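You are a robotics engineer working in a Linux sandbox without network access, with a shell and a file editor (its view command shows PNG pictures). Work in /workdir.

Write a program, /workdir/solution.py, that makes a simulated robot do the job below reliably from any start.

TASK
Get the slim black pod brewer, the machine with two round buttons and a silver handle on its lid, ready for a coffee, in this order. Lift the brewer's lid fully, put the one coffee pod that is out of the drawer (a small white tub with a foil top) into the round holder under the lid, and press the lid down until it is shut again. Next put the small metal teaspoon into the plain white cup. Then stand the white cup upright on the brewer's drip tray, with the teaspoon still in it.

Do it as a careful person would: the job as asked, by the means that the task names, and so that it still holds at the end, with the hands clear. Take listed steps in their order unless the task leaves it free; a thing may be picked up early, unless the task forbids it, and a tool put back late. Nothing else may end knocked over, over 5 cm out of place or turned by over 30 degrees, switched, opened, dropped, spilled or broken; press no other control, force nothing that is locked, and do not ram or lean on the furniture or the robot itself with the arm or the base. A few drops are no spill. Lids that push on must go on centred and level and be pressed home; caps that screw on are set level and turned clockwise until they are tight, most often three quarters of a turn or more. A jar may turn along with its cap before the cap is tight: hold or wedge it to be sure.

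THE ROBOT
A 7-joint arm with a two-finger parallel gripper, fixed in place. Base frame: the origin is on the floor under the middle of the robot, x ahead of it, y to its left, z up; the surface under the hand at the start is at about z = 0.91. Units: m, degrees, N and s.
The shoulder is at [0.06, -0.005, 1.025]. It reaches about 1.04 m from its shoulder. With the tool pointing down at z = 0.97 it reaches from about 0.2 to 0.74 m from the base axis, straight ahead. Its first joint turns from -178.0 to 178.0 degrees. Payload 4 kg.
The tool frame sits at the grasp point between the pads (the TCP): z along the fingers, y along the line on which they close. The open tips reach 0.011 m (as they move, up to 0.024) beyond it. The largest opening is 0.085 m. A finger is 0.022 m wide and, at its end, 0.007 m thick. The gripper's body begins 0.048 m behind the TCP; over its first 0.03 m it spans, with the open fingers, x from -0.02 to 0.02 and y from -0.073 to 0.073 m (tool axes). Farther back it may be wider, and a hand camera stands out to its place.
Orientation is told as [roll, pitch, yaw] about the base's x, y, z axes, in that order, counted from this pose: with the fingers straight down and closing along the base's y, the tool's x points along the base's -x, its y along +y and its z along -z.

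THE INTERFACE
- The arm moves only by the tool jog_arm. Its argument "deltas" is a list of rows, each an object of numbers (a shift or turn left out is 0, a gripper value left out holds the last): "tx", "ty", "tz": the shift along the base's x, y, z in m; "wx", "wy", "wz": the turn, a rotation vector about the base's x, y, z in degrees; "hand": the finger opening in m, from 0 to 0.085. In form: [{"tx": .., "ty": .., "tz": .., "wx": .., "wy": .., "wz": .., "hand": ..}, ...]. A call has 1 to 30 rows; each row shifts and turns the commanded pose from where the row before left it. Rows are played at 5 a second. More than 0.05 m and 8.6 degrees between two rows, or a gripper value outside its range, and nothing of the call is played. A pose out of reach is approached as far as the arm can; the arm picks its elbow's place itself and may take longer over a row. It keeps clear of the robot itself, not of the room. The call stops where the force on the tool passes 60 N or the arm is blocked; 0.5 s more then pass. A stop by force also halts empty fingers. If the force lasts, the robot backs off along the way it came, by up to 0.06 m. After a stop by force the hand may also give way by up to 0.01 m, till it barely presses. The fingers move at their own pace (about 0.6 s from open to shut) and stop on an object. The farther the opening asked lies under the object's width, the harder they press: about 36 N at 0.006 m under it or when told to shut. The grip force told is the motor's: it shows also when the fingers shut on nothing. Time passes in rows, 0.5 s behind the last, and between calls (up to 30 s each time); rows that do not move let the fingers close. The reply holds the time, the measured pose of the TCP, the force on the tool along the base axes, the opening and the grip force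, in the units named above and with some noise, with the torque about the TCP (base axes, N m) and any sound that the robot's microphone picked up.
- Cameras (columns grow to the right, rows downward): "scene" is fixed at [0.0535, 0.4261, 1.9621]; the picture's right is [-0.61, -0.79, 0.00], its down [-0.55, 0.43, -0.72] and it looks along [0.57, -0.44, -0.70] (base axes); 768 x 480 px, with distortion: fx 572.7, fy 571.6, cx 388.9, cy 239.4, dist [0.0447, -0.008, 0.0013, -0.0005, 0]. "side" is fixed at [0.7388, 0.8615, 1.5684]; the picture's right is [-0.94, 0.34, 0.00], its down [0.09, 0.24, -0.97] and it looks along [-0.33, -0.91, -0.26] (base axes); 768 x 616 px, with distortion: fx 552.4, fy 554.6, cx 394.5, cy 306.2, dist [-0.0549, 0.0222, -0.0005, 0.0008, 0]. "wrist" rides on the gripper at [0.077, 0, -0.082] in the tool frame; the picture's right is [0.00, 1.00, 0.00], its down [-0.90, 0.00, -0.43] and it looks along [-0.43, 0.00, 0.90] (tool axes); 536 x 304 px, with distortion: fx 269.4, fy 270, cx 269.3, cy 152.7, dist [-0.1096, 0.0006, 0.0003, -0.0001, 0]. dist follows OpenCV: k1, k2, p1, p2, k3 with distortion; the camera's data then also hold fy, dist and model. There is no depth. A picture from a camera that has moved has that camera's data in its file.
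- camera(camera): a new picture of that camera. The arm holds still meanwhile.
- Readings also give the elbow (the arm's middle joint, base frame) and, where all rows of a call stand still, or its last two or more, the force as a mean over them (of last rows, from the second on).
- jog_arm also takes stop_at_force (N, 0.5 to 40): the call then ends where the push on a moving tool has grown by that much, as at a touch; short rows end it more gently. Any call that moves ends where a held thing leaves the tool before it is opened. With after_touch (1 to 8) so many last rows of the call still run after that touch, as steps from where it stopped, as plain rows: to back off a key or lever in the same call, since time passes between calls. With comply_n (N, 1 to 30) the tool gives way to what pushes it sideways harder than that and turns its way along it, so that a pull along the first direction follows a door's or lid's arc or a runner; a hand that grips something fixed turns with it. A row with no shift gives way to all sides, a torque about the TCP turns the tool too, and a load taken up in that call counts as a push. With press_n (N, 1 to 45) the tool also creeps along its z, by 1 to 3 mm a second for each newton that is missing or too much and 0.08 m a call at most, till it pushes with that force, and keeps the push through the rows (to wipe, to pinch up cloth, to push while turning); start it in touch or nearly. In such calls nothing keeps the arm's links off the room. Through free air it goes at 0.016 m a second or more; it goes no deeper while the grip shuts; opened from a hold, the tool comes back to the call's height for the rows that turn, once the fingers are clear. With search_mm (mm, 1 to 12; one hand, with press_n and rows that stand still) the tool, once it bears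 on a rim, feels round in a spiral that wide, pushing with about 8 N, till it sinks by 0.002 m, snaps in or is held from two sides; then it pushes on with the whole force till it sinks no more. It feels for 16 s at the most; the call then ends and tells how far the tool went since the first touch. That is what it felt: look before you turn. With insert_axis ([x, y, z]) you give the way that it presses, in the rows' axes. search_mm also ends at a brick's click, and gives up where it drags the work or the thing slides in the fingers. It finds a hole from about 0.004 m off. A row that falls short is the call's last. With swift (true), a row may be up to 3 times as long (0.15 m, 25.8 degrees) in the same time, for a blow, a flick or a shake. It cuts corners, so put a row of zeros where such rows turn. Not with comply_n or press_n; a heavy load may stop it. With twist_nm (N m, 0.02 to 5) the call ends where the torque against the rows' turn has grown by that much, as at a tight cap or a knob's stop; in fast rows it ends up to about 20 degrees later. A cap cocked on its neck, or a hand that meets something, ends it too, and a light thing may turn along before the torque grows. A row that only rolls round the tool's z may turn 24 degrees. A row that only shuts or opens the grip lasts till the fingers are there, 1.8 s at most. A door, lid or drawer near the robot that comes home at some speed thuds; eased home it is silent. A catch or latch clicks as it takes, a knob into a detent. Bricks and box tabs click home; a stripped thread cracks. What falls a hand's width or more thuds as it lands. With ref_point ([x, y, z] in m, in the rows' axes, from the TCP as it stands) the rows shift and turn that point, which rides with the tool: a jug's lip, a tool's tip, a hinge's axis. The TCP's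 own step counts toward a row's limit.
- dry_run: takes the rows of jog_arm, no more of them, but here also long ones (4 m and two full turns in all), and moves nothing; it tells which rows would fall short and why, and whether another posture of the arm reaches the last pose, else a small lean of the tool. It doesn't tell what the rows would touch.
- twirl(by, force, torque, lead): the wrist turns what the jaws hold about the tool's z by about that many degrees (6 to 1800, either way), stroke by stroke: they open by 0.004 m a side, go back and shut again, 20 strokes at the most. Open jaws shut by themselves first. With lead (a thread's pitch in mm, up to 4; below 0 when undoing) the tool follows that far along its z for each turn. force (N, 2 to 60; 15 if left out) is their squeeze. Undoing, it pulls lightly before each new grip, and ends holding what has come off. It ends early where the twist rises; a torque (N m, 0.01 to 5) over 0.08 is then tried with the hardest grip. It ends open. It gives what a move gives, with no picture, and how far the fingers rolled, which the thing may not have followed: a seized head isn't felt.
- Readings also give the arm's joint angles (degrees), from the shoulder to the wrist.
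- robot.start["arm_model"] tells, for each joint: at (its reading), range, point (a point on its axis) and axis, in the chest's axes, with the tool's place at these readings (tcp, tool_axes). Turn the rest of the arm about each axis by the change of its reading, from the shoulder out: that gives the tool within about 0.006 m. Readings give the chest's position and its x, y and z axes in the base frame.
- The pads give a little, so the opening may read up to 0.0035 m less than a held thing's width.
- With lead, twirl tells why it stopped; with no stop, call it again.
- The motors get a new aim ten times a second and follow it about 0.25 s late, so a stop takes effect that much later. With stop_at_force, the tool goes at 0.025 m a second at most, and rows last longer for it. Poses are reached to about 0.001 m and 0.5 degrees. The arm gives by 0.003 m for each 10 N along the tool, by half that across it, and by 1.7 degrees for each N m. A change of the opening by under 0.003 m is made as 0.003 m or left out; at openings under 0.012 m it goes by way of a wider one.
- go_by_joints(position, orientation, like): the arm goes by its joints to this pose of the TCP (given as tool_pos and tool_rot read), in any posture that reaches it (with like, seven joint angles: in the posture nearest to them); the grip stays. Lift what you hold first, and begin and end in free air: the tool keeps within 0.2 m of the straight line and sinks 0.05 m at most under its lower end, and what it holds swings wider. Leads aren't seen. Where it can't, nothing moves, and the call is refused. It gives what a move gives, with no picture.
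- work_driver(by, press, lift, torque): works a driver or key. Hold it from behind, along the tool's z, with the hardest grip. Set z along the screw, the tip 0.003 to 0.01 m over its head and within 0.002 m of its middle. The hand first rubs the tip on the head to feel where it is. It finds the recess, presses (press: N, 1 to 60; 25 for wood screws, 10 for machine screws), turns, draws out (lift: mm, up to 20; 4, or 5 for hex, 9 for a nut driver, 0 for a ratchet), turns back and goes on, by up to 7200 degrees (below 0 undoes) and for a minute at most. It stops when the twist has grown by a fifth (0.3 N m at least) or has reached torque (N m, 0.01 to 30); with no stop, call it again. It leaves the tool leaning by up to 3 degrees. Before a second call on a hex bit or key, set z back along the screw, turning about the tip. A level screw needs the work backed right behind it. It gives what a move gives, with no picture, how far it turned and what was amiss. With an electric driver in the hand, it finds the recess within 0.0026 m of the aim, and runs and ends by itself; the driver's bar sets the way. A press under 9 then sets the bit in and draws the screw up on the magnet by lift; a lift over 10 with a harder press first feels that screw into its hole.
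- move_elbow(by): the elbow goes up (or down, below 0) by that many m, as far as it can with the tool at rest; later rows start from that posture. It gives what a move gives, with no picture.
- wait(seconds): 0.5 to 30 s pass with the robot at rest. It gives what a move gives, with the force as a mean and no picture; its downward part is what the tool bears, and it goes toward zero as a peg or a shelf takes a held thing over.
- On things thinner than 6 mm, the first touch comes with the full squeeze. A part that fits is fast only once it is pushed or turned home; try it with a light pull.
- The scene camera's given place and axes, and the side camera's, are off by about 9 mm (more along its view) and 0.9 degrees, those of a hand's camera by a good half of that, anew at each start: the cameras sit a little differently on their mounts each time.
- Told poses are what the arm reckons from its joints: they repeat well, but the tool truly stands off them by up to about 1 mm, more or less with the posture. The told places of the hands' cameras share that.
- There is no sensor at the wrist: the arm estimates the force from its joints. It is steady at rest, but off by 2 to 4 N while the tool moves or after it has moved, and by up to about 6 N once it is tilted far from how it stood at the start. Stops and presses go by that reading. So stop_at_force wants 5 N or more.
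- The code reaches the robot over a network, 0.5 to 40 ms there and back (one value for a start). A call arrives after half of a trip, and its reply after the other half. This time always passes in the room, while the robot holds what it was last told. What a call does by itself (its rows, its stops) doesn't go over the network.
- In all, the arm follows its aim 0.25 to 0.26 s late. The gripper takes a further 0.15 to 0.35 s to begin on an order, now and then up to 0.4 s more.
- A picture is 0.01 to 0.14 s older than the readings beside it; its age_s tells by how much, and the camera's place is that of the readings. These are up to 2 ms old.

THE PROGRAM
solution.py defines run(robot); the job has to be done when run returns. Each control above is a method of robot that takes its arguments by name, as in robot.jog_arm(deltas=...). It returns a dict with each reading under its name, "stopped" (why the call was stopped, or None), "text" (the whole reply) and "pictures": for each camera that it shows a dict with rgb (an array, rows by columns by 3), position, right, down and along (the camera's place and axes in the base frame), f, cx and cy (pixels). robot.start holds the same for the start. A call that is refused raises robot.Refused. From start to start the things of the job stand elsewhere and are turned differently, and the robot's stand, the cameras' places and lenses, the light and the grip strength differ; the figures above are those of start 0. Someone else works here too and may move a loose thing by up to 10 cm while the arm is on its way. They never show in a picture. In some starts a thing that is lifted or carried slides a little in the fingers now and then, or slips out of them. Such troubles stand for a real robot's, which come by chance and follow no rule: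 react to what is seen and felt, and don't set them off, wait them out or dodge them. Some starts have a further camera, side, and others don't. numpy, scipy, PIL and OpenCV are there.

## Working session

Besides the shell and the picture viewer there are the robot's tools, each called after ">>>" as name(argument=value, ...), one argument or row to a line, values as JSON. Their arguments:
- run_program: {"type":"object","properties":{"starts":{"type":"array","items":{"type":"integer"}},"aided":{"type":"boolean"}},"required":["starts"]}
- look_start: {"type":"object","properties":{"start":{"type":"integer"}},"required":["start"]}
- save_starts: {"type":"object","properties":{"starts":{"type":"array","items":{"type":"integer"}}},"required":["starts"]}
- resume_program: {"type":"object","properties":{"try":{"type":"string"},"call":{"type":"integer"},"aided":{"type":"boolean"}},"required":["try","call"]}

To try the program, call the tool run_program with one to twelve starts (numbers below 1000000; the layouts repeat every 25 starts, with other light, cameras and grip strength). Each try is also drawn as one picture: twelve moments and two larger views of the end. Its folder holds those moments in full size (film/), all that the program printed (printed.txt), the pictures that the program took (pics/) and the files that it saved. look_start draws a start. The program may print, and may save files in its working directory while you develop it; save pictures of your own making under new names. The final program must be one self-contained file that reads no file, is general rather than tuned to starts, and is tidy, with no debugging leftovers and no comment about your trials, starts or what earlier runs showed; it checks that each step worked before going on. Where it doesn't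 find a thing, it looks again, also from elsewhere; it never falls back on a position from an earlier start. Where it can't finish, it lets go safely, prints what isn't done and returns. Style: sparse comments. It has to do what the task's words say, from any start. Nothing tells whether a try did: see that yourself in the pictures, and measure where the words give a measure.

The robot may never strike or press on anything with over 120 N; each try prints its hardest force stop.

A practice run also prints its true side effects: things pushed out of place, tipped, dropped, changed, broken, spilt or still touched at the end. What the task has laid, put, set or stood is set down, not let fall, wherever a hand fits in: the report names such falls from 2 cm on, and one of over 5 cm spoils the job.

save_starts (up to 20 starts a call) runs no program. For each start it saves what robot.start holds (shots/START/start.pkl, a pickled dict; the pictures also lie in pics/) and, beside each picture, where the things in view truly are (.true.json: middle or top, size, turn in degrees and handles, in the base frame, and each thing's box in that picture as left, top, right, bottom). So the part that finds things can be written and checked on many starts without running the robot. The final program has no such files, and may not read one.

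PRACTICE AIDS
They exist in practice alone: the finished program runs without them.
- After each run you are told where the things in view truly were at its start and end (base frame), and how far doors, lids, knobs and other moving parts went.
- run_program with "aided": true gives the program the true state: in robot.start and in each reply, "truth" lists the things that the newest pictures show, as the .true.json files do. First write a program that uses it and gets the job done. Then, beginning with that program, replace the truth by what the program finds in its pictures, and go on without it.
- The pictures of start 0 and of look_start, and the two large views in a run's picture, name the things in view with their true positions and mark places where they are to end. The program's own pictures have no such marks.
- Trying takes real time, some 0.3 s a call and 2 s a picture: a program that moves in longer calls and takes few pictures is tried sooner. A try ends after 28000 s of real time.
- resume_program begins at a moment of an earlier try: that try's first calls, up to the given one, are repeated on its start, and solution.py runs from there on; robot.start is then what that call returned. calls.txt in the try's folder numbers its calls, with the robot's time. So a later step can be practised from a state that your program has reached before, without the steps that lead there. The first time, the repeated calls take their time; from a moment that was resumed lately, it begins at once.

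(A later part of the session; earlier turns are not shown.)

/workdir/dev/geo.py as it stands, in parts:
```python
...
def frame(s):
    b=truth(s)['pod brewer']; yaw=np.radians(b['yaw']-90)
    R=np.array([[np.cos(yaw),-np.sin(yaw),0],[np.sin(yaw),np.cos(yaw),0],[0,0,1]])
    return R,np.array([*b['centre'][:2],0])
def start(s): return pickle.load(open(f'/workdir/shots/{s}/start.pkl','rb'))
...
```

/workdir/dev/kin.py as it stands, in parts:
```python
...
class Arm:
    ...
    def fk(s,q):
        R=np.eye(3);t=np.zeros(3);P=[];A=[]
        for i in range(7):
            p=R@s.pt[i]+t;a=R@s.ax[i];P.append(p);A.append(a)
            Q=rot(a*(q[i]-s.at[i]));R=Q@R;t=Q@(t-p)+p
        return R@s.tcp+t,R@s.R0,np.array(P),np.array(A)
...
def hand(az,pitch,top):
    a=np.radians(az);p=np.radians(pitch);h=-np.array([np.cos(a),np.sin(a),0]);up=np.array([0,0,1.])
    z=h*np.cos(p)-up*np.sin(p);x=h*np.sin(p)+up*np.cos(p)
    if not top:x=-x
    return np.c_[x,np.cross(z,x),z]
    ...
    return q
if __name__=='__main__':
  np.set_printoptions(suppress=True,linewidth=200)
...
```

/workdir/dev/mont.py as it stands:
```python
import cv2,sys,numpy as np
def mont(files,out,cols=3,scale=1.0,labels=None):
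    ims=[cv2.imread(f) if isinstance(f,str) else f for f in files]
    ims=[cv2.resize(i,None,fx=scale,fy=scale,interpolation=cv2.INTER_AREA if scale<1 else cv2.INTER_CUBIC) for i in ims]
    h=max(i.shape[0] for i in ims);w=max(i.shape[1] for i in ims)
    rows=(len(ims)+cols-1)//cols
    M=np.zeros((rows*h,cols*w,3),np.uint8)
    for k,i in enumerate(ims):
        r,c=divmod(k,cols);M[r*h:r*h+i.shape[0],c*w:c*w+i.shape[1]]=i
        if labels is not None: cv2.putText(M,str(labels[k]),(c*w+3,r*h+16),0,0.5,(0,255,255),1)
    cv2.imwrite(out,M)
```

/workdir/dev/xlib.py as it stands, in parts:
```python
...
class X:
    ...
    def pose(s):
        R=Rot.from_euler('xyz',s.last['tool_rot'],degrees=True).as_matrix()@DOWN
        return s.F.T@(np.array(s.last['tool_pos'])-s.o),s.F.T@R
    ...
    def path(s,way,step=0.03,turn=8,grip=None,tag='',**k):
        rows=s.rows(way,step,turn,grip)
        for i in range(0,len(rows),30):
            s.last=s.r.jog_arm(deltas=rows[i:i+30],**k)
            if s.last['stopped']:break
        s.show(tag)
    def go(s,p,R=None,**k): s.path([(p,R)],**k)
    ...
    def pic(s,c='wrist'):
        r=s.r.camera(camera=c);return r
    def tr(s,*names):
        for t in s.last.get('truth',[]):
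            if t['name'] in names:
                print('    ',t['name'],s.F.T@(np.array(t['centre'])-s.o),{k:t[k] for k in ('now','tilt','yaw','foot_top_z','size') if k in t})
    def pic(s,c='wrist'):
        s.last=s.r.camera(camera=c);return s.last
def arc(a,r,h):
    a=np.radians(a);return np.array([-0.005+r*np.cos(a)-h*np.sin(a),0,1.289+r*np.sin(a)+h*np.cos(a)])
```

>>> resume_program(
  try="003_start1",
  call=11,
  aided=true,
)

```text
start 1: the program crashed; ended at 18 s after 4 calls; force stops 0; side effects: brewer lid is still touched; picture: runs/005_start1/film.png
truly, at the start (base frame, m): brewer lid middle [0.571, 0.1, 1.272], turned to 0.0 degrees (shut 0.0, open 80.0); dark roast pod middle [0.544, 0.127, 1.043], turned 135.0 degrees; teaspoon middle [0.502, -0.021, 1.007], turned 135.0 degrees; coffee cup middle [0.41, 0.071, 1.053], turned 135.0 degrees; brewer's drip tray top [0.56, 0.112, 1.022], turned 135.0 degrees; pod brewer middle [0.608, 0.064, 1.131], turned -135.0 degrees; dishwasher tablet middle [0.397, -0.225, 0.922], turned 135.0 degrees; pod stand middle [0.536, 0.048, 0.962], turned -135.0 degrees; dishwasher tablet middle [0.44, -0.267, 0.922], turned 135.0 degrees; tablet tray middle [0.403, -0.262, 0.922], turned 135.0 degrees; brewer tank middle [0.663, 0.008, 1.25], turned -135.0 degrees; dishwasher tablet middle [0.366, -0.256, 0.922], turned 135.0 degrees; dishwasher tablet middle [0.409, -0.298, 0.922], turned 135.0 degrees; large cup button middle [0.543, 0.098, 1.286], slid to -0.0 (shut 0.0, open 0.002); pod drawer middle [0.493, 0.09, 0.939], slid to 0.0 (shut 0.0, open 0.25); coffee pod box middle [0.727, -0.122, 1.332], turned -135.0 degrees
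truly, at the end (base frame, m): brewer lid middle [0.593, 0.079, 1.342], turned to 80.0 degrees (shut 0.0, open 80.0); dark roast pod middle [0.544, 0.127, 1.043], turned 135.0 degrees; teaspoon middle [0.502, -0.021, 1.007], turned 135.0 degrees; coffee cup middle [0.41, 0.071, 1.053], turned 135.0 degrees; brewer's drip tray top [0.56, 0.112, 1.022], turned 135.0 degrees; large cup button middle [0.585, 0.055, 1.362], slid to -0.0 (shut 0.0, open 0.002); small cup button middle [0.616, 0.087, 1.362], slid to -0.0 (shut 0.0, open 0.002); brewer tank middle [0.663, 0.008, 1.25], turned -135.0 degrees; garlic jar middle [0.593, 0.083, 1.677], turned -150.0 degrees; ice maker lid middle [0.776, 0.193, 1.241], turned to -0.0 degrees (shut 0.0, open 85.0); chili paste jar middle [0.513, 0.004, 1.675], turned -150.0 degrees; oregano jar middle [0.549, 0.047, 1.693], turned -150.0 degrees; oil spray canister middle [0.788, -0.06, 1.372], turned -135.0 degrees; coffee pod box middle [0.727, -0.122, 1.332], turned -135.0 degrees; salt canister middle [0.651, 0.127, 1.694], turned -150.0 degrees; pod brewer middle [0.608, 0.064, 1.131], turned -135.0 degrees
truly, parts that move: brewer lid turns from 0 (shut) to 80 (open) degrees: 0 at the start, 0 to 80 on the way, 80 at the end; large cup button slides from 0 (shut) to 2 (open) mm: -0 at the start, -0 to -0 on the way, -0 at the end; pod drawer slides from 0 (shut) to 250 (open) mm: 0 at the start, 0 to 0 on the way, 0 at the end; small cup button slides from 0 (shut) to 2 (open) mm: -0 at the start, -0 to -0 on the way, -0 at the end; ice button slides from 0 (shut) to 2 (open) mm: -0 at the start, -0 to -0 on the way, -0 at the end; ice maker lid turns from 0 (shut) to 85 (open) degrees: -0 at the start, -0 to -0 on the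 way, -0 at the end
grip t 12.2 p [ 0.1999 -0.0009  1.2198] z [-1.   -0.01 -0.  ] F [1.8 0.6 0.3] M [0.01 0.01 0.5 ] w 0.0 22.1 q [66.8, 28.4, 1.2, 95.1, 77.8, 106.4, -125.2] stop None {}
 t 13.1 p [0.16   0.0004 1.2408] z [-1.  0. -0.] F [ 0.4  0.8 -0.3] M [0.19 0.01 0.67] w 0.0 21.9 q [63.1, 25.6, 2.7, 95.4, 80.6, 102.8, -121.9] stop None {}
 t 17.8 p [ 0.0723 -0.0001  1.4104] z [-1.  0.  0.] F [5.5 1.7 0.2] M [0.28 0.01 0.7 ] w 0.0 20.9 q [54.8, 16.6, 6.8, 76.8, 88.1, 93.3, -93.3] stop None {}
     brewer lid [ 0.0216 -0.0002  1.342 ] {'now': 80.0}
     pod brewer [ 0.0004 -0.0002  1.131 ] {'tilt': 0, 'yaw': -135.0, 'foot_top_z': [1.005, 1.257], 'size': [0.115, 0.265, 0.252]}
Traceback (most recent call last):
  File "solution.py", line 64, in run
    x.go([.17,0,1.40],H,grip=0.085)
    ~~~~^^^^^^^^^^^^^^^^^^^^^^^^^^^
  File "solution.py", line 39, in go
    def go(s,p,R=None,**k): s.path([(p,R)],**k)
                            ~~~~~~^^^^^^^^^^^^^
  File "solution.py", line 34, in path
    rows=s.rows(way,step,turn,grip)
  File "solution.py", line 24, in rows
    p,R=s.pose();out=[]
        ~~~~~~^^
  File "solution.py", line 18, in pose
    R=Rot.from_euler('xyz',s.last['tool_rot'],degrees=True).as_matrix()@DOWN
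                           ~~~~~~^^^^^^^^^^^^
KeyError: 'tool_rot'
```

```bash
cd /workdir/dev; sed -i "s/s.last=s.r.camera(camera=c);return s.last/r=s.r.camera(camera=c);s.last={**s.last,**r};return r/" xlib.py; cat xlib.py e3.py > ../solution.py
```

```text
(no output)
```

>>> resume_program(
  try="003_start1",
  call=11,
  aided=true,
)

```text
start 1: the program ran to its end; ended at 41 s after 33 calls; force stops 0; side effects: dark roast pod was let fall 2 cm into its place; picture: runs/006_start1/film.png
truly, at the start (base frame, m): brewer lid middle [0.571, 0.1, 1.272], turned to 0.0 degrees (shut 0.0, open 80.0); dark roast pod middle [0.544, 0.127, 1.043], turned 135.0 degrees; teaspoon middle [0.502, -0.021, 1.007], turned 135.0 degrees; coffee cup middle [0.41, 0.071, 1.053], turned 135.0 degrees; brewer's drip tray top [0.56, 0.112, 1.022], turned 135.0 degrees; pod brewer middle [0.608, 0.064, 1.131], turned -135.0 degrees; dishwasher tablet middle [0.397, -0.225, 0.922], turned 135.0 degrees; pod stand middle [0.536, 0.048, 0.962], turned -135.0 degrees; dishwasher tablet middle [0.44, -0.267, 0.922], turned 135.0 degrees; tablet tray middle [0.403, -0.262, 0.922], turned 135.0 degrees; brewer tank middle [0.663, 0.008, 1.25], turned -135.0 degrees; dishwasher tablet middle [0.366, -0.256, 0.922], turned 135.0 degrees; dishwasher tablet middle [0.409, -0.298, 0.922], turned 135.0 degrees; large cup button middle [0.543, 0.098, 1.286], slid to -0.0 (shut 0.0, open 0.002); pod drawer middle [0.493, 0.09, 0.939], slid to 0.0 (shut 0.0, open 0.25); coffee pod box middle [0.727, -0.122, 1.332], turned -135.0 degrees
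truly, at the end (base frame, m): brewer lid middle [0.593, 0.079, 1.342], turned to 80.0 degrees (shut 0.0, open 80.0); dark roast pod middle [0.562, 0.11, 1.229], turned 130.0 degrees; brewer top [0.562, 0.11, 1.207], turned -135.0 degrees; teaspoon middle [0.502, -0.021, 1.007], turned 135.0 degrees; coffee cup middle [0.41, 0.071, 1.053], turned 135.0 degrees; brewer's drip tray top [0.56, 0.112, 1.022], turned 135.0 degrees; small cup button middle [0.616, 0.087, 1.362], slid to -0.0 (shut 0.0, open 0.002); large cup button middle [0.585, 0.055, 1.362], slid to -0.0 (shut 0.0, open 0.002); brewer tank middle [0.663, 0.008, 1.25], turned -135.0 degrees; ice button middle [0.702, 0.267, 1.18], slid to -0.0 (shut 0.0, open 0.002); pod brewer middle [0.608, 0.064, 1.131], turned -135.0 degrees; ice maker lid middle [0.776, 0.193, 1.241], turned to -0.0 degrees (shut 0.0, open 85.0); coffee pod box middle [0.727, -0.122, 1.332], turned -135.0 degrees; pod stand middle [0.536, 0.048, 0.962], turned -135.0 degrees; oil spray canister middle [0.788, -0.06, 1.372], turned -135.0 degrees; chili jar middle [0.827, -0.021, 1.34], turned -135.0 degrees
truly, parts that move: brewer lid turns from 0 (shut) to 80 (open) degrees: 0 at the start, 0 to 80 on the way, 80 at the end; large cup button slides from 0 (shut) to 2 (open) mm: -0 at the start, -0 to -0 on the way, -0 at the end; pod drawer slides from 0 (shut) to 250 (open) mm: 0 at the start, 0 to 0 on the way, 0 at the end; small cup button slides from 0 (shut) to 2 (open) mm: -0 at the start, -0 to -0 on the way, -0 at the end; ice button slides from 0 (shut) to 2 (open) mm: -0 at the start, -0 to -0 on the way, -0 at the end; ice maker lid turns from 0 (shut) to 85 (open) degrees: -0 at the start, -0 to -0 on the way, -0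 at the end
None {}
     dark roast pod [0.0902 0.0005 1.043 ] {'tilt': 0, 'yaw': 135.0, 'foot_top_z': [1.021, 1.065], 'size': [0.043, 0.041, 0.044]}
 t 31.2 p [0.0977 0.0006 1.0784] z [-0.94  0.   -0.34] F [-0.8 -0.9 -0.2] M [ 0.15 -0.02  0.21] w 0.0406 18.2 q [52.8, 28.5, 2.6, 103.3, 70.3, 80.0, -130.8] stop None {}
     dark roast pod [0.0902 0.0005 1.053 ] {'tilt': 0, 'yaw': 135.0, 'foot_top_z': [1.03, 1.075], 'size': [0.043, 0.041, 0.044]}
 t 34.7 p [0.0746 0.0005 1.3198] z [-0.94 -0.01 -0.34] F [ 1.1 -0.4 -0.4] M [0.04 0.04 0.46] w 0.0406 16.6 q [50.9, 16.0, 4.2, 74.6, 68.9, 91.1, -91.4] stop None {}
     dark roast pod [0.0661 0.0005 1.294 ] {'tilt': 1, 'yaw': 136.0, 'foot_top_z': [1.271, 1.316], 'size': [0.043, 0.041, 0.044]}
 t 37.6 p [0.0753 0.0002 1.2747] z [-0.94 -0.   -0.34] F [-0.   0.7  2.3] M [ 0.08 -0.28  0.48] w 0.0406 16.5 q [50.9, 16.7, 4.0, 82.0, 68.9, 88.6, -98.7] stop stopped in row 11: the force on the tool changed by as much as was asked; the commanded pose now lies on the row's line, as far along as the tool got {}
     dark roast pod [0.0675 0.0005 1.248 ] {'tilt': 1, 'yaw': 135.0, 'foot_top_z': [1.226, 1.271], 'size': [0.043, 0.041, 0.044]}
     pod brewer [ 0.0004 -0.0002  1.131 ] {'tilt': 0, 'yaw': -135.0, 'foot_top_z': [1.005, 1.257], 'size': [0.115, 0.265, 0.252]}
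 t 38.3 p [ 0.0752 -0.0001  1.2769] z [-0.94  0.   -0.35] F [ 0.4  0.8 -0.1] M [0.11 0.08 0.51] w 0.0406 16.6 q [50.8, 16.9, 4.1, 81.0, 68.5, 89.1, -98.0] stop None {}
grip t 39.5 p [ 0.0754 -0.0001  1.2772] z [-0.94  0.   -0.35] F [0.5 0.9 0.9] M [ 0.08 -0.04  0.49] w 0.0515 0.0 q [50.8, 16.8, 4.1, 81.0, 68.6, 89.1, -98.0] stop None {}
     dark roast pod [ 0.0654 -0.0002  1.229 ] {'tilt': 0, 'yaw': 130.0, 'foot_top_z': [1.207, 1.251], 'size': [0.043, 0.041, 0.044]}
     pod brewer [ 0.0004 -0.0002  1.131 ] {'tilt': 0, 'yaw': -135.0, 'foot_top_z': [1.005, 1.257], 'size': [0.115, 0.265, 0.252]}
 t 40.5 p [0.1    0.0003 1.3101] z [-0.94  0.   -0.35] F [0.6 1.6 2. ] M [ 0.16 -0.15  0.69] w 0.0515 0.1 q [53.4, 16.7, 3.3, 75.2, 68.6, 94.4, -93.7] stop None {}
 t 41.5 p [ 0.1505 -0.0013  1.3196] z [-0.87 -0.   -0.5 ] F [0.1 0.5 0.6] M [ 0.15 -0.09  0.49] w 0.0 24.6 q [55.6, 17.9, 1.2, 63.2, 61.0, 102.6, -86.6] stop None {}
     dark roast pod [ 0.0654 -0.0002  1.229 ] {'tilt': 0, 'yaw': 130.0, 'foot_top_z': [1.207, 1.251], 'size': [0.043, 0.041, 0.044]}
     pod brewer [ 0.0004 -0.0002  1.131 ] {'tilt': 0, 'yaw': -135.0, 'foot_top_z': [1.005, 1.257], 'size': [0.115, 0.265, 0.252]}
```

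```bash
cd /workdir; grep -A1 '^grip' runs/006_start1/printed.txt | cut -c1-125; cd dev; cat > show.py <<'E'
import sys,glob
from mont import *
def g(x,gam=.7): return (255*(cv2.imread(x)/255.)**gam).astype(np.uint8)
def show(run,cam,idx,out,cols,sc,crop=None):
    f=sorted(glob.glob(f'/workdir/runs/{run}*/pics/*{cam}.png'))
    if idx is not None: f=[f[i] for i in idx]
    mont([g(x) if crop is None else g(x)[crop[1]:crop[3],crop[0]:crop[2]] for x in f],f'/workdir/v/{out}.png',cols,sc,[x[-13:] for x in f])
E
python3 -c "
from show import *
show('006','wrist',range(-8,0),'a',3,1.1)
show('006','side',range(-4,0),'b',4,1.4,(230,200,530,520))
"
```

```text
grip t 12.2 p [ 0.1999 -0.0009  1.2198] z [-1.   -0.01 -0.  ] F [1.8 0.6 0.3] M [0.01 0.01 0.5 ] w 0.0 22.1 q [66.8, 28.4, 1.
 t 13.1 p [0.16   0.0004 1.2408] z [-1.  0. -0.] F [ 0.4  0.8 -0.3] M [0.19 0.01 0.67] w 0.0 21.9 q [63.1, 25.6, 2.7, 95.4, 8
--
grip t 26.9 p [ 0.0981 -0.0004  1.0689] z [-0.94  0.01 -0.34] F [ 0.1 -1.2  0.3] M [ 0.28 -0.01  0.17] w 0.0464 0.0 q [52.8, 
grip t 28.1 p [ 0.0981 -0.0004  1.069 ] z [-0.94  0.   -0.34] F [ 0.1 -1.2  0.4] M [0.24 0.   0.22] w 0.0432 0.0 q [52.8, 29.
     dark roast pod [0.0902 0.0005 1.043 ] {'tilt': 0, 'yaw': 135.0, 'foot_top_z': [1.021, 1.065], 'size': [0.043, 0.041, 0.0
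grip t 29.3 p [ 0.0978 -0.0005  1.0692] z [-0.94  0.   -0.34] F [ 0.  -0.3 -0.1] M [0.19 0.08 0.35] w 0.0406 1.2 q [52.8, 29.
     dark roast pod [0.0902 0.0005 1.043 ] {'tilt': 0, 'yaw': 135.0, 'foot_top_z': [1.021, 1.065], 'size': [0.043, 0.041, 0.0
grip t 30.4 p [ 0.0979 -0.0004  1.0692] z [-0.94  0.   -0.34] F [ 0.  -0.3  0.1] M [0.21 0.08 0.33] w 0.0406 17.5 q [52.8, 29
     dark roast pod [0.0902 0.0005 1.043 ] {'tilt': 0, 'yaw': 135.0, 'foot_top_z': [1.021, 1.065], 'size': [0.043, 0.041, 0.0
--
grip t 39.5 p [ 0.0754 -0.0001  1.2772] z [-0.94  0.   -0.35] F [0.5 0.9 0.9] M [ 0.08 -0.04  0.49] w 0.0515 0.0 q [50.8, 16.
     dark roast pod [ 0.0654 -0.0002  1.229 ] {'tilt': 0, 'yaw': 130.0, 'foot_top_z': [1.207, 1.251], 'size': [0.043, 0.041, 
```

View /workdir/v/a.png

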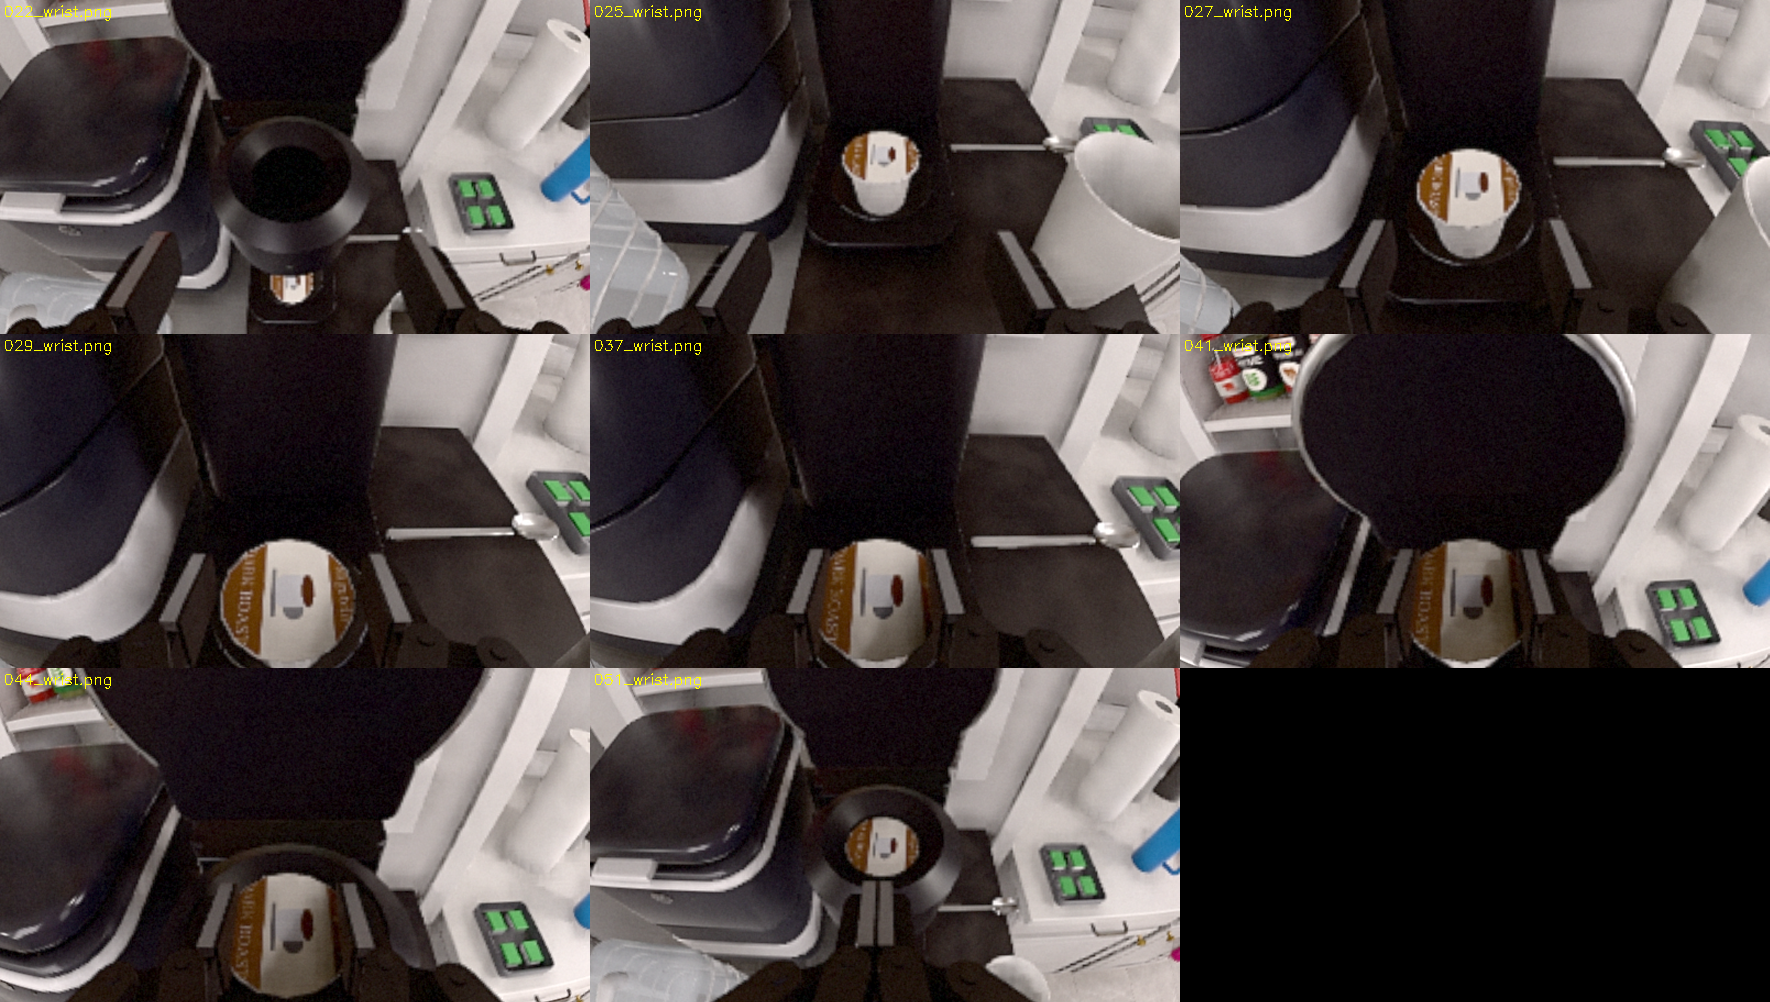

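View /workdir/v/b.png

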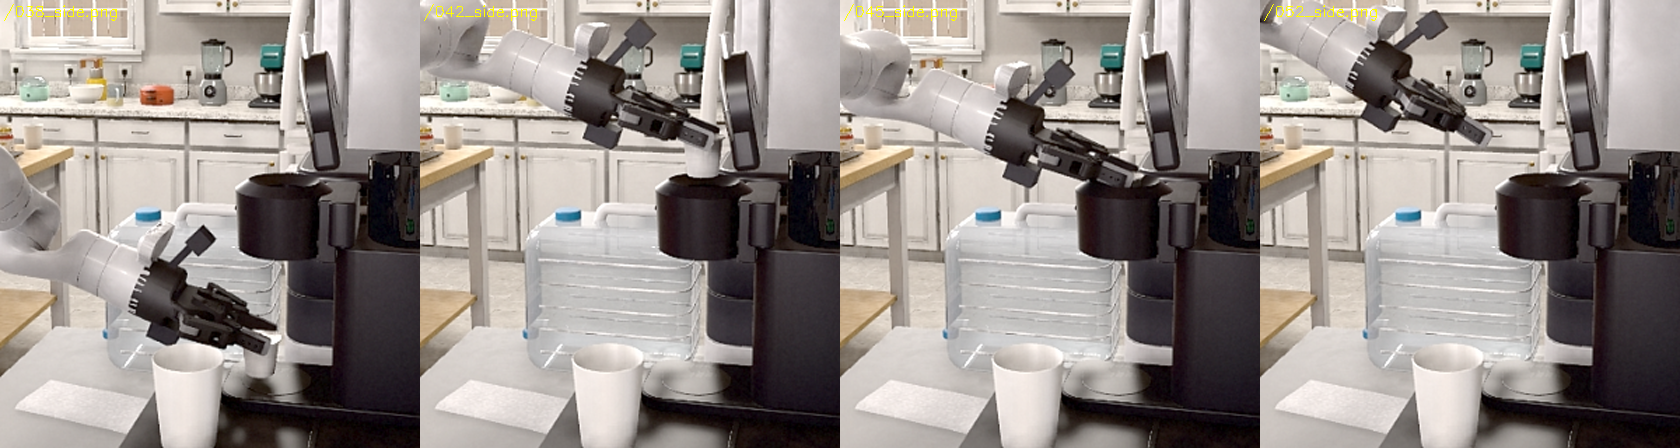

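```bash
cd /workdir/dev; cat > swiv.py <<'E'
from kin import *
np.set_printoptions(suppress=True,linewidth=220,precision=4)
st=start(0);arm=Arm(st)
x,R,P,A=arm.fk(np.zeros(7));print(x,R,P,A,sep='\n')
def Rz(a): c,s=np.cos(a),np.sin(a);return np.array([[c,-s,0],[s,c,0],[0,0,1]])
def Ry(a): c,s=np.cos(a),np.sin(a);return np.array([[c,0,s],[0,1,0],[-s,0,c]])
for s in (1,2,7):
    a=Arm(start(s));x,R,P,A=a.fk(np.zeros(7));print(x,R.round(2).tolist(),A.round(2).tolist(),a.lim.round(2).tolist())
E
python3 swiv.py
```

```text
[0.0601 0.0011 2.0693]
[[-1.     -0.      0.    ]
 [ 0.     -1.     -0.0001]
 [ 0.     -0.0001  1.    ]]
[[ 0.0601 -0.0002  0.8964]
 [ 0.0601 -0.0056  1.0248]
 [ 0.0601 -0.0119  1.2351]
 [ 0.0602 -0.0056  1.4455]
 [ 0.0601  0.0008  1.6539]
 [ 0.0601  0.0009  1.7598]
 [ 0.0601  0.0011  1.9273]]
[[ 0.      0.      1.    ]
 [-0.      1.      0.    ]
 [ 0.      0.     -1.    ]
 [ 0.      1.      0.    ]
 [-0.0001  0.0001 -1.    ]
 [ 0.0001  1.      0.0001]
 [-0.      0.0001 -1.    ]]
[0.06   0.0014 2.0693] [[-1.0, -0.0, 0.0], [0.0, -1.0, 0.0], [0.0, 0.0, 1.0]] [[0.0, 0.0, 1.0], [0.0, 1.0, 0.0], [0.0, -0.0, -1.0], [0.0, 1.0, 0.0], [-0.0, 0.0, -1.0], [0.0, 1.0, -0.0], [-0.0, -0.0, -1.0]] [[-3.05, 3.05], [-2.2, 2.2], [-3.05, 3.05], [0.03, 2.53], [-3.05, 3.05], [-2.04, 2.04], [-3.05, 3.05]]
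[0.0601 0.0013 2.0694] [[-1.0, -0.0, 0.0], [0.0, -1.0, -0.0], [0.0, -0.0, 1.0]] [[0.0, 0.0, 1.0], [0.0, 1.0, 0.0], [-0.0, -0.0, -1.0], [0.0, 1.0, 0.0], [-0.0, 0.0, -1.0], [0.0, 1.0, 0.0], [-0.0, 0.0, -1.0]] [[-3.05, 3.05], [-2.2, 2.2], [-3.05, 3.05], [0.03, 2.53], [-3.05, 3.05], [-2.04, 2.04], [-3.05, 3.05]]
[0.0599 0.0014 2.0692] [[-1.0, -0.0, -0.0], [0.0, -1.0, -0.0], [-0.0, -0.0, 1.0]] [[0.0, 0.0, 1.0], [0.0, 1.0, 0.0], [0.0, 0.0, -1.0], [0.0, 1.0, 0.0], [0.0, -0.0, -1.0], [0.0, 1.0, -0.0], [0.0, 0.0, -1.0]] [[-3.05, 3.05], [-2.2, 2.2], [-3.05, 3.05], [0.03, 2.53], [-3.05, 3.05], [-2.04, 2.04], [-3.05, 3.05]]
```

```bash
cd /workdir/dev; cat > swiv.py <<'E'
from kin import *
np.set_printoptions(suppress=True,linewidth=220,precision=4)
S=np.array([.06,0,1.025]);L1,L2,L3=.4207,.3143,.3095
LIM=np.array([175,126,175,145,175,117,175.])
def Rz(a): c,s=np.cos(a),np.sin(a);return np.array([[c,-s,0],[s,c,0],[0,0,1]])
def Ry(a): c,s=np.cos(a),np.sin(a);return np.array([[c,0,s],[0,1,0],[-s,0,c]])
def ik(p,R,sw):
    W=p-L3*R[:,2];d=W-S;D=np.linalg.norm(d)
    if D>L1+L2-.005 or D<.245:return None
    n=d/D;up=np.array([0,0,1])-n[2]*n;up/=np.linalg.norm(up);e=np.cos(sw)*up+np.sin(sw)*np.cross(up,n)
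    a=(L1**2-L2**2+D*D)/(2*D);E=a*n+np.sqrt(L1**2-a*a)*e
    z=E/L1;f=(d-E)/L2;y=np.cross(z,f);y/=np.linalg.norm(y);q4=np.arccos(z@f)
    A=np.c_[np.cross(y,z),y,z]
    q1,q2,q3=Rot.from_matrix(A).as_euler('ZYZ');
    B=(A@Ry(q4)).T@R@np.diag([-1,-1,1.])
    q5,q6,q7=Rot.from_matrix(B).as_euler('ZYZ')
    return np.degrees([q1,q2,-q3,q4,-q5,q6,-q7]),S+E
if __name__=='__main__':
  import warnings;warnings.simplefilter('ignore')
  def rep(name,p,pitch,top,azs):
    print('==',name,'pitch',pitch,'top',top)
    for s in range(3):
        fr=frame(s);out=[]
        for az in azs:
            o=[]
            for sw in (-30,0,30):
                r=ik(fr[0]@np.array(p)+fr[1],fr[0]@hand(az,pitch,top),np.radians(sw))
                o.append('   --   ' if r is None else '%3d,%4d'%(r[0][5],r[0][6]))
            out.append('az%d: '%az+' '.join(o)+(' q4=%d'%r[0][3] if r else ''))
        print(' ',s,' | '.join(out))
  rep('lid0',[.16,0,1.25],0,1,(0,20,40,60))
  rep('lid1',[.07,0,1.41],0,1,(0,20,40,60))
  rep('look',[.19,0,1.33],20,1,(0,20,40,60))
  rep('pod',[.098,0,1.07],10,1,(0,10,20))
  rep('prepod',[.19,0,1.09],10,1,(0,10,20))
  rep('hold',[.075,0,1.27],10,1,(0,20,40))
  rep('close',[.04,0,1.43],10,1,(60,75,90))
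  rep('close',[.14,0,1.28],10,1,(30,60,90))
  rep('spoon',[.015,.10,1.02],80,0,(90,))
  rep('spoon',[.015,.10,1.02],80,1,(90,))
  rep('ins',[.11,.135,1.12],20,0,(-30,0,20,40))
  rep('cup',[.145,.135,1.08],20,1,(-30,0,20,40))
  rep('cup',[.145,.135,1.08],40,0,(-30,0,20,40))
  rep('tray',[.068,0,1.1],40,0,(0,20,40,60))
  rep('tray',[.068,0,1.08],10,1,(0,20,40,60))
E
python3 swiv.py
```

```text
== lid0 pitch 0 top 1
  0 az0: 122,-108 102,-111  82,-105 q4=73 | az20: 109,-115  85,-120  59,-118 q4=96 | az40:  91,-119  65,-130  38,-141 q4=114 | az60:  63,-125  44,-152  33, 162 q4=125
  1 az0: 129,-120 104,-120  80,-113 q4=94 | az20: 116,-122  88,-126  60,-123 q4=113 | az40:  97,-122  69,-131  41,-143 q4=129 | az60:  61,-125  41,-154  34, 156 q4=138
  2 az0: 114,-117  89,-121  63,-118 q4=99 | az20:  97,-120  70,-129  42,-137 q4=117 | az40:  70,-123  47,-147  32, 172 q4=129 | az60:  37,-150  40, 161  57, 128 q4=131
== lid1 pitch 0 top 1
  0 az0: 108, -81  93, -85  78, -81 q4=53 | az20:  93, -89  72, -93  51, -89 q4=78 | az40:  68, -92  44, -99  19, -96 q4=93 | az60:  31, -94   8,-137  19,  97 q4=99
  1 az0: 115, -89  94, -93  74, -89 q4=76 | az20:  97, -92  73, -96  48, -93 q4=94 | az40:  68, -91  41, -97  14, -96 q4=105 | az60:  21, -91   6, 124  32,  90 q4=109
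  2 az0:  97, -89  77, -93  56, -89 q4=76 | az20:  74, -92  50, -98  26, -94 q4=92 | az40:  39, -93  14,-115  12, 100 q4=100 | az60:   3, 134  28, 103  53,  93 q4=98
== look pitch 20 top 1
  0 az0: 119, -83 107, -82  97, -76 q4=42 | az20: 105, -89  86, -86  70, -75 q4=68 | az40:  85, -85  62, -80  43, -63 q4=86 | az60:  56, -73  33, -59  22,  -9 q4=96
  1 az0: 126, -97 107, -93  91, -83 q4=67 | az20: 112, -95  89, -91  69, -79 q4=85 | az40:  92, -88  67, -82  45, -65 q4=99 | az60:  59, -71  35, -54  24,  -2 q4=106
  2 az0: 111, -92  91, -89  73, -78 q4=73 | az20:  92, -88  68, -83  48, -68 q4=90 | az40:  63, -76  39, -65  24, -23 q4=100 | az60:  28, -37  21,  24  41,  59 q4=102
== pod pitch 10 top 1
  0 az0: 111,-131  88,-130  67,-121 q4=85 | az10: 105,-134  80,-135  55,-129 q4=97 | az20:  99,-136  73,-141  46,-140 q4=107
  1 az0: 113,-144  87,-141  61,-132 q4=106 | az10: 109,-146  80,-146  52,-141 q4=116 | az20: 104,-147  75,-152  45,-154 q4=126
  2 az0: 103,-137  76,-141  49,-138 q4=107 | az10:  97,-139  70,-147  41,-153 q4=117 | az20:  90,-140  65,-155  39,-174 q4=125
== prepod pitch 10 top 1
  0 az0: 118,-130  96,-127  77,-117 q4=80 | az10: 112,-133  88,-131  65,-122 q4=92 | az20: 107,-135  80,-136  55,-130 q4=103
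  1 az0: 121,-145  95,-138  73,-126 q4=101 | az10: 116,-146  89,-142  63,-131 q4=111 | az20: 111,-147  82,-145  54,-139 q4=120
  2 az0: 111,-140  84,-139  58,-131 q4=107 | az10: 105,-141  77,-144  48,-141 q4=117 | az20:  99,-142  71,-149  42,-156 q4=126
== hold pitch 10 top 1
  0 az0: 111,-100  92,-100  74, -93 q4=68 | az20:  94,-104  70,-106  47, -99 q4=90 | az40:  70,-104  43,-111  17,-115 q4=105
  1 az0: 115,-109  91,-108  69,-100 q4=89 | az20:  97,-108  70,-110  44,-104 q4=107 | az40:  70,-104  41,-112  13,-123 q4=119
  2 az0:  98,-105  74,-106  52, -98 q4=89 | az20:  76,-104  49,-110  23,-109 q4=105 | az40:  42,-105  18,-135  16, 118 q4=113
== close pitch 10 top 1
  0 az60:  30, -49  16,  -2  29,  47 q4=83 | az75:  21,  17  32,  59  53,  69 q4=80 | az90:  39,  57  55,  73  75,  75 q4=72
  1 az60:  25, -31  21,  32  42,  60 q4=93 | az75:  28,  43  46,  69  69,  74 q4=89 | az90:  49,  66  68,  78  90,  79 q4=80
  2 az60:  21,  22  34,  61  55,  70 q4=81 | az75:  40,  59  57,  73  77,  75 q4=72 | az90:  62,  67  77,  75  93,  75 q4=58
== close pitch 10 top 1
  0 az30:  92,-104  67,-106  42, -99 q4=97 | az60:  47,-102  21,-122  11, 122 q4=113 | az90:  14, 114  41, 110  68, 102 q4=109
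  1 az30:  97,-107  70,-108  42,-102 q4=111 | az60:  42, -98  15,-120  16, 103 q4=124 | az90:  27, 104  56, 107  84, 104 q4=117
  2 az30:  72,-103  44,-109  17,-111 q4=112 | az60:  12,-118  20, 121  47, 101 q4=117 | az90:  42, 100  68, 107  94, 105 q4=101
== spoon pitch 80 top 0
  0 az90:  71,-158  69,-137  76,-116 q4=75
  1 az90:  67,-153  65,-127  74,-103 q4=90
  2 az90:  76,-138  74,-118  82,-100 q4=67
== spoon pitch 80 top 1
  0 az90:  71,  21  69,  42  76,  63 q4=75
  1 az90:  67,  26  65,  52  74,  76 q4=90
  2 az90:  76,  41  74,  61  82,  79 q4=67
== ins pitch 20 top 0
  0 az-30: 127,  44 107,  54  92,  68 q4=76 | az0: 110,  45  84,  52  60,  65 q4=106 | az20:  96,  48  67,  50  39,  58 q4=123 | az40:  75,  55  45,  46  18,  21 q4=136
  1 az-30: 125,  31 102,  45  84,  62 q4=98 | az0: 111,  36  84,  46  58,  60 q4=122 | az20: 100,  44  70,  48  40,  56 q4=137 | az40:    --       --       --   
  2 az-30: 115,  45  90,  53  69,  67 q4=97 | az0:  95,  49  66,  50  37,  58 q4=123 | az20:  72,  56  43,  46  17,  14 q4=136 | az40:  34,  53  23,  -7  40, -56 q4=140
== cup pitch 20 top 1
  0 az-30: 126,-144 107,-132  92,-116 q4=79 | az0: 111,-143  85,-135  61,-120 q4=108 | az20: 100,-141  70,-138  42,-130 q4=125 | az40:  84,-136  54,-144  27,-163 q4=140
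  1 az-30: 123,-158 101,-141  83,-122 q4=101 | az0: 111,-154  84,-142  59,-126 q4=125 | az20: 103,-150  74,-143  45,-135 q4=140 | az40:    --       --       --   
  2 az-30: 115,-144  90,-134  69,-119 q4=101 | az0:  99,-141  69,-139  40,-132 q4=128 | az20:  81,-136  53,-145  26,-168 q4=142 | az40:    --       --       --   
== cup pitch 40 top 0
  0 az-30: 115,  40  98,  55  87,  73 q4=77 | az0:  98,  51  76,  64  59,  86 q4=101 | az20:  85,  61  59,  72  38,  99 q4=114 | az40:  65,  75  37,  87  17, 137 q4=124
  1 az-30: 112,  31  93,  49  79,  71 q4=98 | az0:  99,  45  75,  60  56,  83 q4=117 | az20:  87,  57  60,  71  38,  97 q4=128 | az40:  65,  79  38,  95  19, 147 q4=135
  2 az-30: 103,  47  82,  61  66,  82 q4=96 | az0:  83,  61  57,  73  36, 100 q4=116 | az20:  63,  77  35,  89  16, 147 q4=126 | az40:  33, 104   9, 164  29,-110 q4=130
== tray pitch 40 top 0
  0 az0:  95,  72  77,  81  65,  97 q4=71 | az20:  78,  79  56,  89  41, 114 q4=88 | az40:  57,  91  33, 105  22, 157 q4=100 | az60:  34, 115  14, 163  28,-126 q4=105
  1 az0:  93,  63  72,  75  56,  95 q4=92 | az20:  77,  73  52,  85  34, 114 q4=106 | az40:  55,  89  28, 105  18, 176 q4=115 | az60:  28, 120  12,-162  34,-110 q4=118
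  2 az0:  81,  76  60,  86  45, 109 q4=88 | az20:  62,  87  37, 100  24, 144 q4=100 | az40:  38, 108  16, 144  24,-135 q4=106 | az60:  20, 164  23,-119  47, -98 q4=105
== tray pitch 10 top 1
  0 az0: 109,-128  86,-128  64,-120 q4=85 | az20:  96,-133  70,-140  43,-141 q4=107 | az40:  82,-137  59,-156  37, 176 q4=124 | az60:  61,-142  53,-177  55, 146 q4=131
  1 az0: 111,-141  84,-140  59,-131 q4=106 | az20: 101,-143  72,-150  43,-156 q4=126 | az40:  86,-144  64,-164  46, 165 q4=141 | az60:    --       --       --   
  2 az0: 100,-134  73,-139  46,-137 q4=105 | az20:  86,-137  61,-153  37,-176 q4=123 | az40:  66,-141  55,-173  52, 149 q4=133 | az60:  44,-158  56, 165  74, 139 q4=130
```

```bash
cd /workdir/dev; tail -3 ../runs/006_start1/calls.txt; cat > e4.py <<'E'
def run(robot):
    x=X(robot,1)
    x.go([.13,.1,1.42],hand(45,10,1))
    H=hand(85,5,1)
    x.go([.03,.09,1.44],H)
    x.pic();x.pic('side')
    def tcp(a,H,gap=0):
        return arc(a,0.151,-0.020+gap)+[-0.009,0,0.0]-0.018*H[:,2]
    x.path([(tcp(80,H,0.012)+[0,.05,0],H),(tcp(80,H,0.012),H)])
    x.pic();x.pic('side');x.pic('scene');x.tr('brewer lid','pod brewer')
    for a in range(70,25,-10):
        x.path([(tcp(a+5,H),H),(tcp(a,H),H)],step=0.015,tag=str(a));x.tr('brewer lid','pod brewer')
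    x.pic();x.pic('scene')
    x.go(x.pose()[0]+[0,0,.03],H)
    x.last=robot.wait(seconds=1);x.tr('brewer lid','pod brewer')
    H=hand(15,20,1)
    def tcp(a,H,gap=0):
        return arc(a,0.143,-0.020+gap)+0.011*H[:,0]-0.024*H[:,2]
    x.go(tcp(50,H),H)
    x.pic();x.pic('side')
    for a in (40,30,20,10):
        x.go(tcp(a,H),H,step=0.015,tag=str(a));x.tr('brewer lid','pod brewer')
    x.pic();x.pic('side')
    x.go(tcp(-4,H),H,step=0.003,stop_at_force=8);x.tr('brewer lid','pod brewer');print(x.last['text'])
    x.go(tcp(-4,H),H,step=0.003,stop_at_force=12);x.tr('brewer lid','pod brewer');print(x.last['text'])
    x.go([.2,.03,1.31],H);x.tr('brewer lid','pod brewer')
    x.pic()
E
cat xlib.py e4.py > ../solution.py
```

```text
42 41.5 s jog_arm
43 41.5 s camera
44 41.5 s camera
```

>>> resume_program(
  try="006_start1",
  call=42,
  aided=true,
)

```text
start 1: the program ran to its end; ended at 69 s after 30 calls; force stops 0; side effects: none; picture: runs/007_start1/film.png
truly, at the start (base frame, m): brewer lid middle [0.571, 0.1, 1.272], turned to 0.0 degrees (shut 0.0, open 80.0); dark roast pod middle [0.544, 0.127, 1.043], turned 135.0 degrees; teaspoon middle [0.502, -0.021, 1.007], turned 135.0 degrees; coffee cup middle [0.41, 0.071, 1.053], turned 135.0 degrees; brewer's drip tray top [0.56, 0.112, 1.022], turned 135.0 degrees; pod brewer middle [0.608, 0.064, 1.131], turned -135.0 degrees; dishwasher tablet middle [0.397, -0.225, 0.922], turned 135.0 degrees; pod stand middle [0.536, 0.048, 0.962], turned -135.0 degrees; dishwasher tablet middle [0.44, -0.267, 0.922], turned 135.0 degrees; tablet tray middle [0.403, -0.262, 0.922], turned 135.0 degrees; brewer tank middle [0.663, 0.008, 1.25], turned -135.0 degrees; dishwasher tablet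 middle [0.366, -0.256, 0.922], turned 135.0 degrees; dishwasher tablet middle [0.409, -0.298, 0.922], turned 135.0 degrees; large cup button middle [0.543, 0.098, 1.286], slid to -0.0 (shut 0.0, open 0.002); pod drawer middle [0.493, 0.09, 0.939], slid to 0.0 (shut 0.0, open 0.25); coffee pod box middle [0.727, -0.122, 1.332], turned -135.0 degrees
truly, at the end (base frame, m): brewer lid middle [0.571, 0.1, 1.272], turned to -0.0 degrees (shut 0.0, open 80.0); teaspoon middle [0.502, -0.021, 1.007], turned 135.0 degrees; coffee cup middle [0.41, 0.071, 1.053], turned 135.0 degrees; brewer's drip tray top [0.56, 0.112, 1.022], turned 135.0 degrees; large cup button middle [0.543, 0.098, 1.286], slid to -0.0 (shut 0.0, open 0.002); small cup button middle [0.574, 0.129, 1.286], slid to -0.0 (shut 0.0, open 0.002); brewer tank middle [0.663, 0.008, 1.25], turned -135.0 degrees; ice button middle [0.702, 0.267, 1.18], slid to -0.0 (shut 0.0, open 0.002); pod brewer middle [0.608, 0.064, 1.131], turned -135.0 degrees; ice maker lid middle [0.776, 0.193, 1.241], turned to -0.0 degrees (shut 0.0, open 85.0); pod stand middle [0.536, 0.048, 0.962], turned -135.0 degrees; pod drawer middle [0.493, 0.09, 0.939], slid to 0.0 (shut 0.0, open 0.25); sealed water jug middle [0.613, 0.419, 1.047], turned -135.0 degrees; garlic jar middle [0.593, 0.083, 1.677], turned -150.0 degrees; chili paste jar middle [0.513, 0.004, 1.675], turned -150.0 degrees; coffee pod box middle [0.727, -0.122, 1.332], turned -135.0 degrees
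truly, parts that move: brewer lid turns from 0 (shut) to 80 (open) degrees: 0 at the start, 0 to 80 on the way, -0 at the end; large cup button slides from 0 (shut) to 2 (open) mm: -0 at the start, -0 to -0 on the way, -0 at the end; pod drawer slides from 0 (shut) to 250 (open) mm: 0 at the start, 0 to 0 on the way, 0 at the end; small cup button slides from 0 (shut) to 2 (open) mm: -0 at the start, -0 to -0 on the way, -0 at the end; ice button slides from 0 (shut) to 2 (open) mm: -0 at the start, -0 to -0 on the way, -0 at the end; ice maker lid turns from 0 (shut) to 85 (open) degrees: -0 at the start, -0 to -0 on the way, -0 at the end
': [1.005, 1.257], 'size': [0.115, 0.265, 0.252]}
 t 66.6 p [0.1555 0.005  1.2883] z [-0.91 -0.25 -0.34] F [0.8 0.2 2.1] M [ 0.13 -0.05  0.42] w 0.0 21.2 q [63.6, 7.0, 4.5, 91.7, 69.7, 85.8, -97.9] stop stopped in row 11: the force on the tool changed by as much as was asked; the commanded pose now lies on the row's line, as far along as the tool got {}
     brewer lid [0.052  0.0005 1.272 ] {'now': -0.0}
     pod brewer [ 0.0004 -0.0002  1.131 ] {'tilt': 0, 'yaw': -135.0, 'foot_top_z': [1.005, 1.257], 'size': [0.115, 0.265, 0.252]}
time_s: 66.6
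tool_pos: [0.4946, 0.17, 1.2883]
tool_rot: [-0.7, 69.9, 149.6]
force: [-0.7, 0.4, 2.1]
moment: [-0.06, 0.13, 0.42]
grip_width: 0.0
grasp_force: 21.2
joint angles: [63.6, 7.0, 4.5, 91.7, 69.7, 85.8, -97.9]
elbow: [0.0881, 0.044, 1.4419]
joints allow a turn about the tool's z of: [70.0, -270.0]
chest position: [-0.0, 0.0, 1.0246]
chest axes: [[1.0, 0.0, 0.0], [0.0, 1.0, 0.0], [0.0, 0.0, 1.0]]
heard: thud
stopped in row 11: the force on the tool changed by as much as was asked; the commanded pose now lies on the row's line, as far along as the tool got
 t 67.9 p [0.156  0.0052 1.2881] z [-0.91 -0.25 -0.34] F [ 1.2 -0.8  2.4] M [ 0.15 -0.04  0.32] w 0.0 21.0 q [63.6, 6.9, 4.3, 92.3, 70.3, 85.8, -98.6] stop stopped in row 4: the force on the tool changed by as much as was asked; the commanded pose now lies on the row's line, as far along as the tool got {}
     brewer lid [0.052  0.0005 1.272 ] {'now': -0.0}
     pod brewer [ 0.0004 -0.0002  1.131 ] {'tilt': 0, 'yaw': -135.0, 'foot_top_z': [1.005, 1.257], 'size': [0.115, 0.265, 0.252]}
time_s: 67.9
tool_pos: [0.4941, 0.1702, 1.2881]
tool_rot: [-1.0, 70.4, 149.4]
force: [-0.3, 1.4, 2.4]
moment: [-0.08, 0.13, 0.32]
grip_width: 0.0
grasp_force: 21.0
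joint angles: [63.6, 6.9, 4.3, 92.3, 70.3, 85.8, -98.6]
elbow: [0.088, 0.043, 1.4419]
joints allow a turn about the tool's z of: [70.0, -270.0]
chest position: [-0.0, 0.0, 1.0246]
chest axes: [[1.0, 0.0, 0.0], [0.0, 1.0, 0.0], [0.0, 0.0, 1.0]]
stopped in row 4: the force on the tool changed by as much as was asked; the commanded pose now lies on the row's line, as far along as the tool got
 t 68.9 p [0.1995 0.0297 1.3093] z [-0.91 -0.24 -0.35] F [ 0.9 -0.9 -0.1] M [0.12 0.16 0.17] w 0.0 23.8 q [68.2, 6.0, 0.8, 88.7, 68.9, 95.6, -96.8] stop None {}
     brewer lid [0.052  0.0005 1.272 ] {'now': -0.0}
     pod brewer [ 0.0004 -0.0002  1.131 ] {'tilt': 0, 'yaw': -135.0, 'foot_top_z': [1.005, 1.257], 'size': [0.115, 0.265, 0.252]}
```

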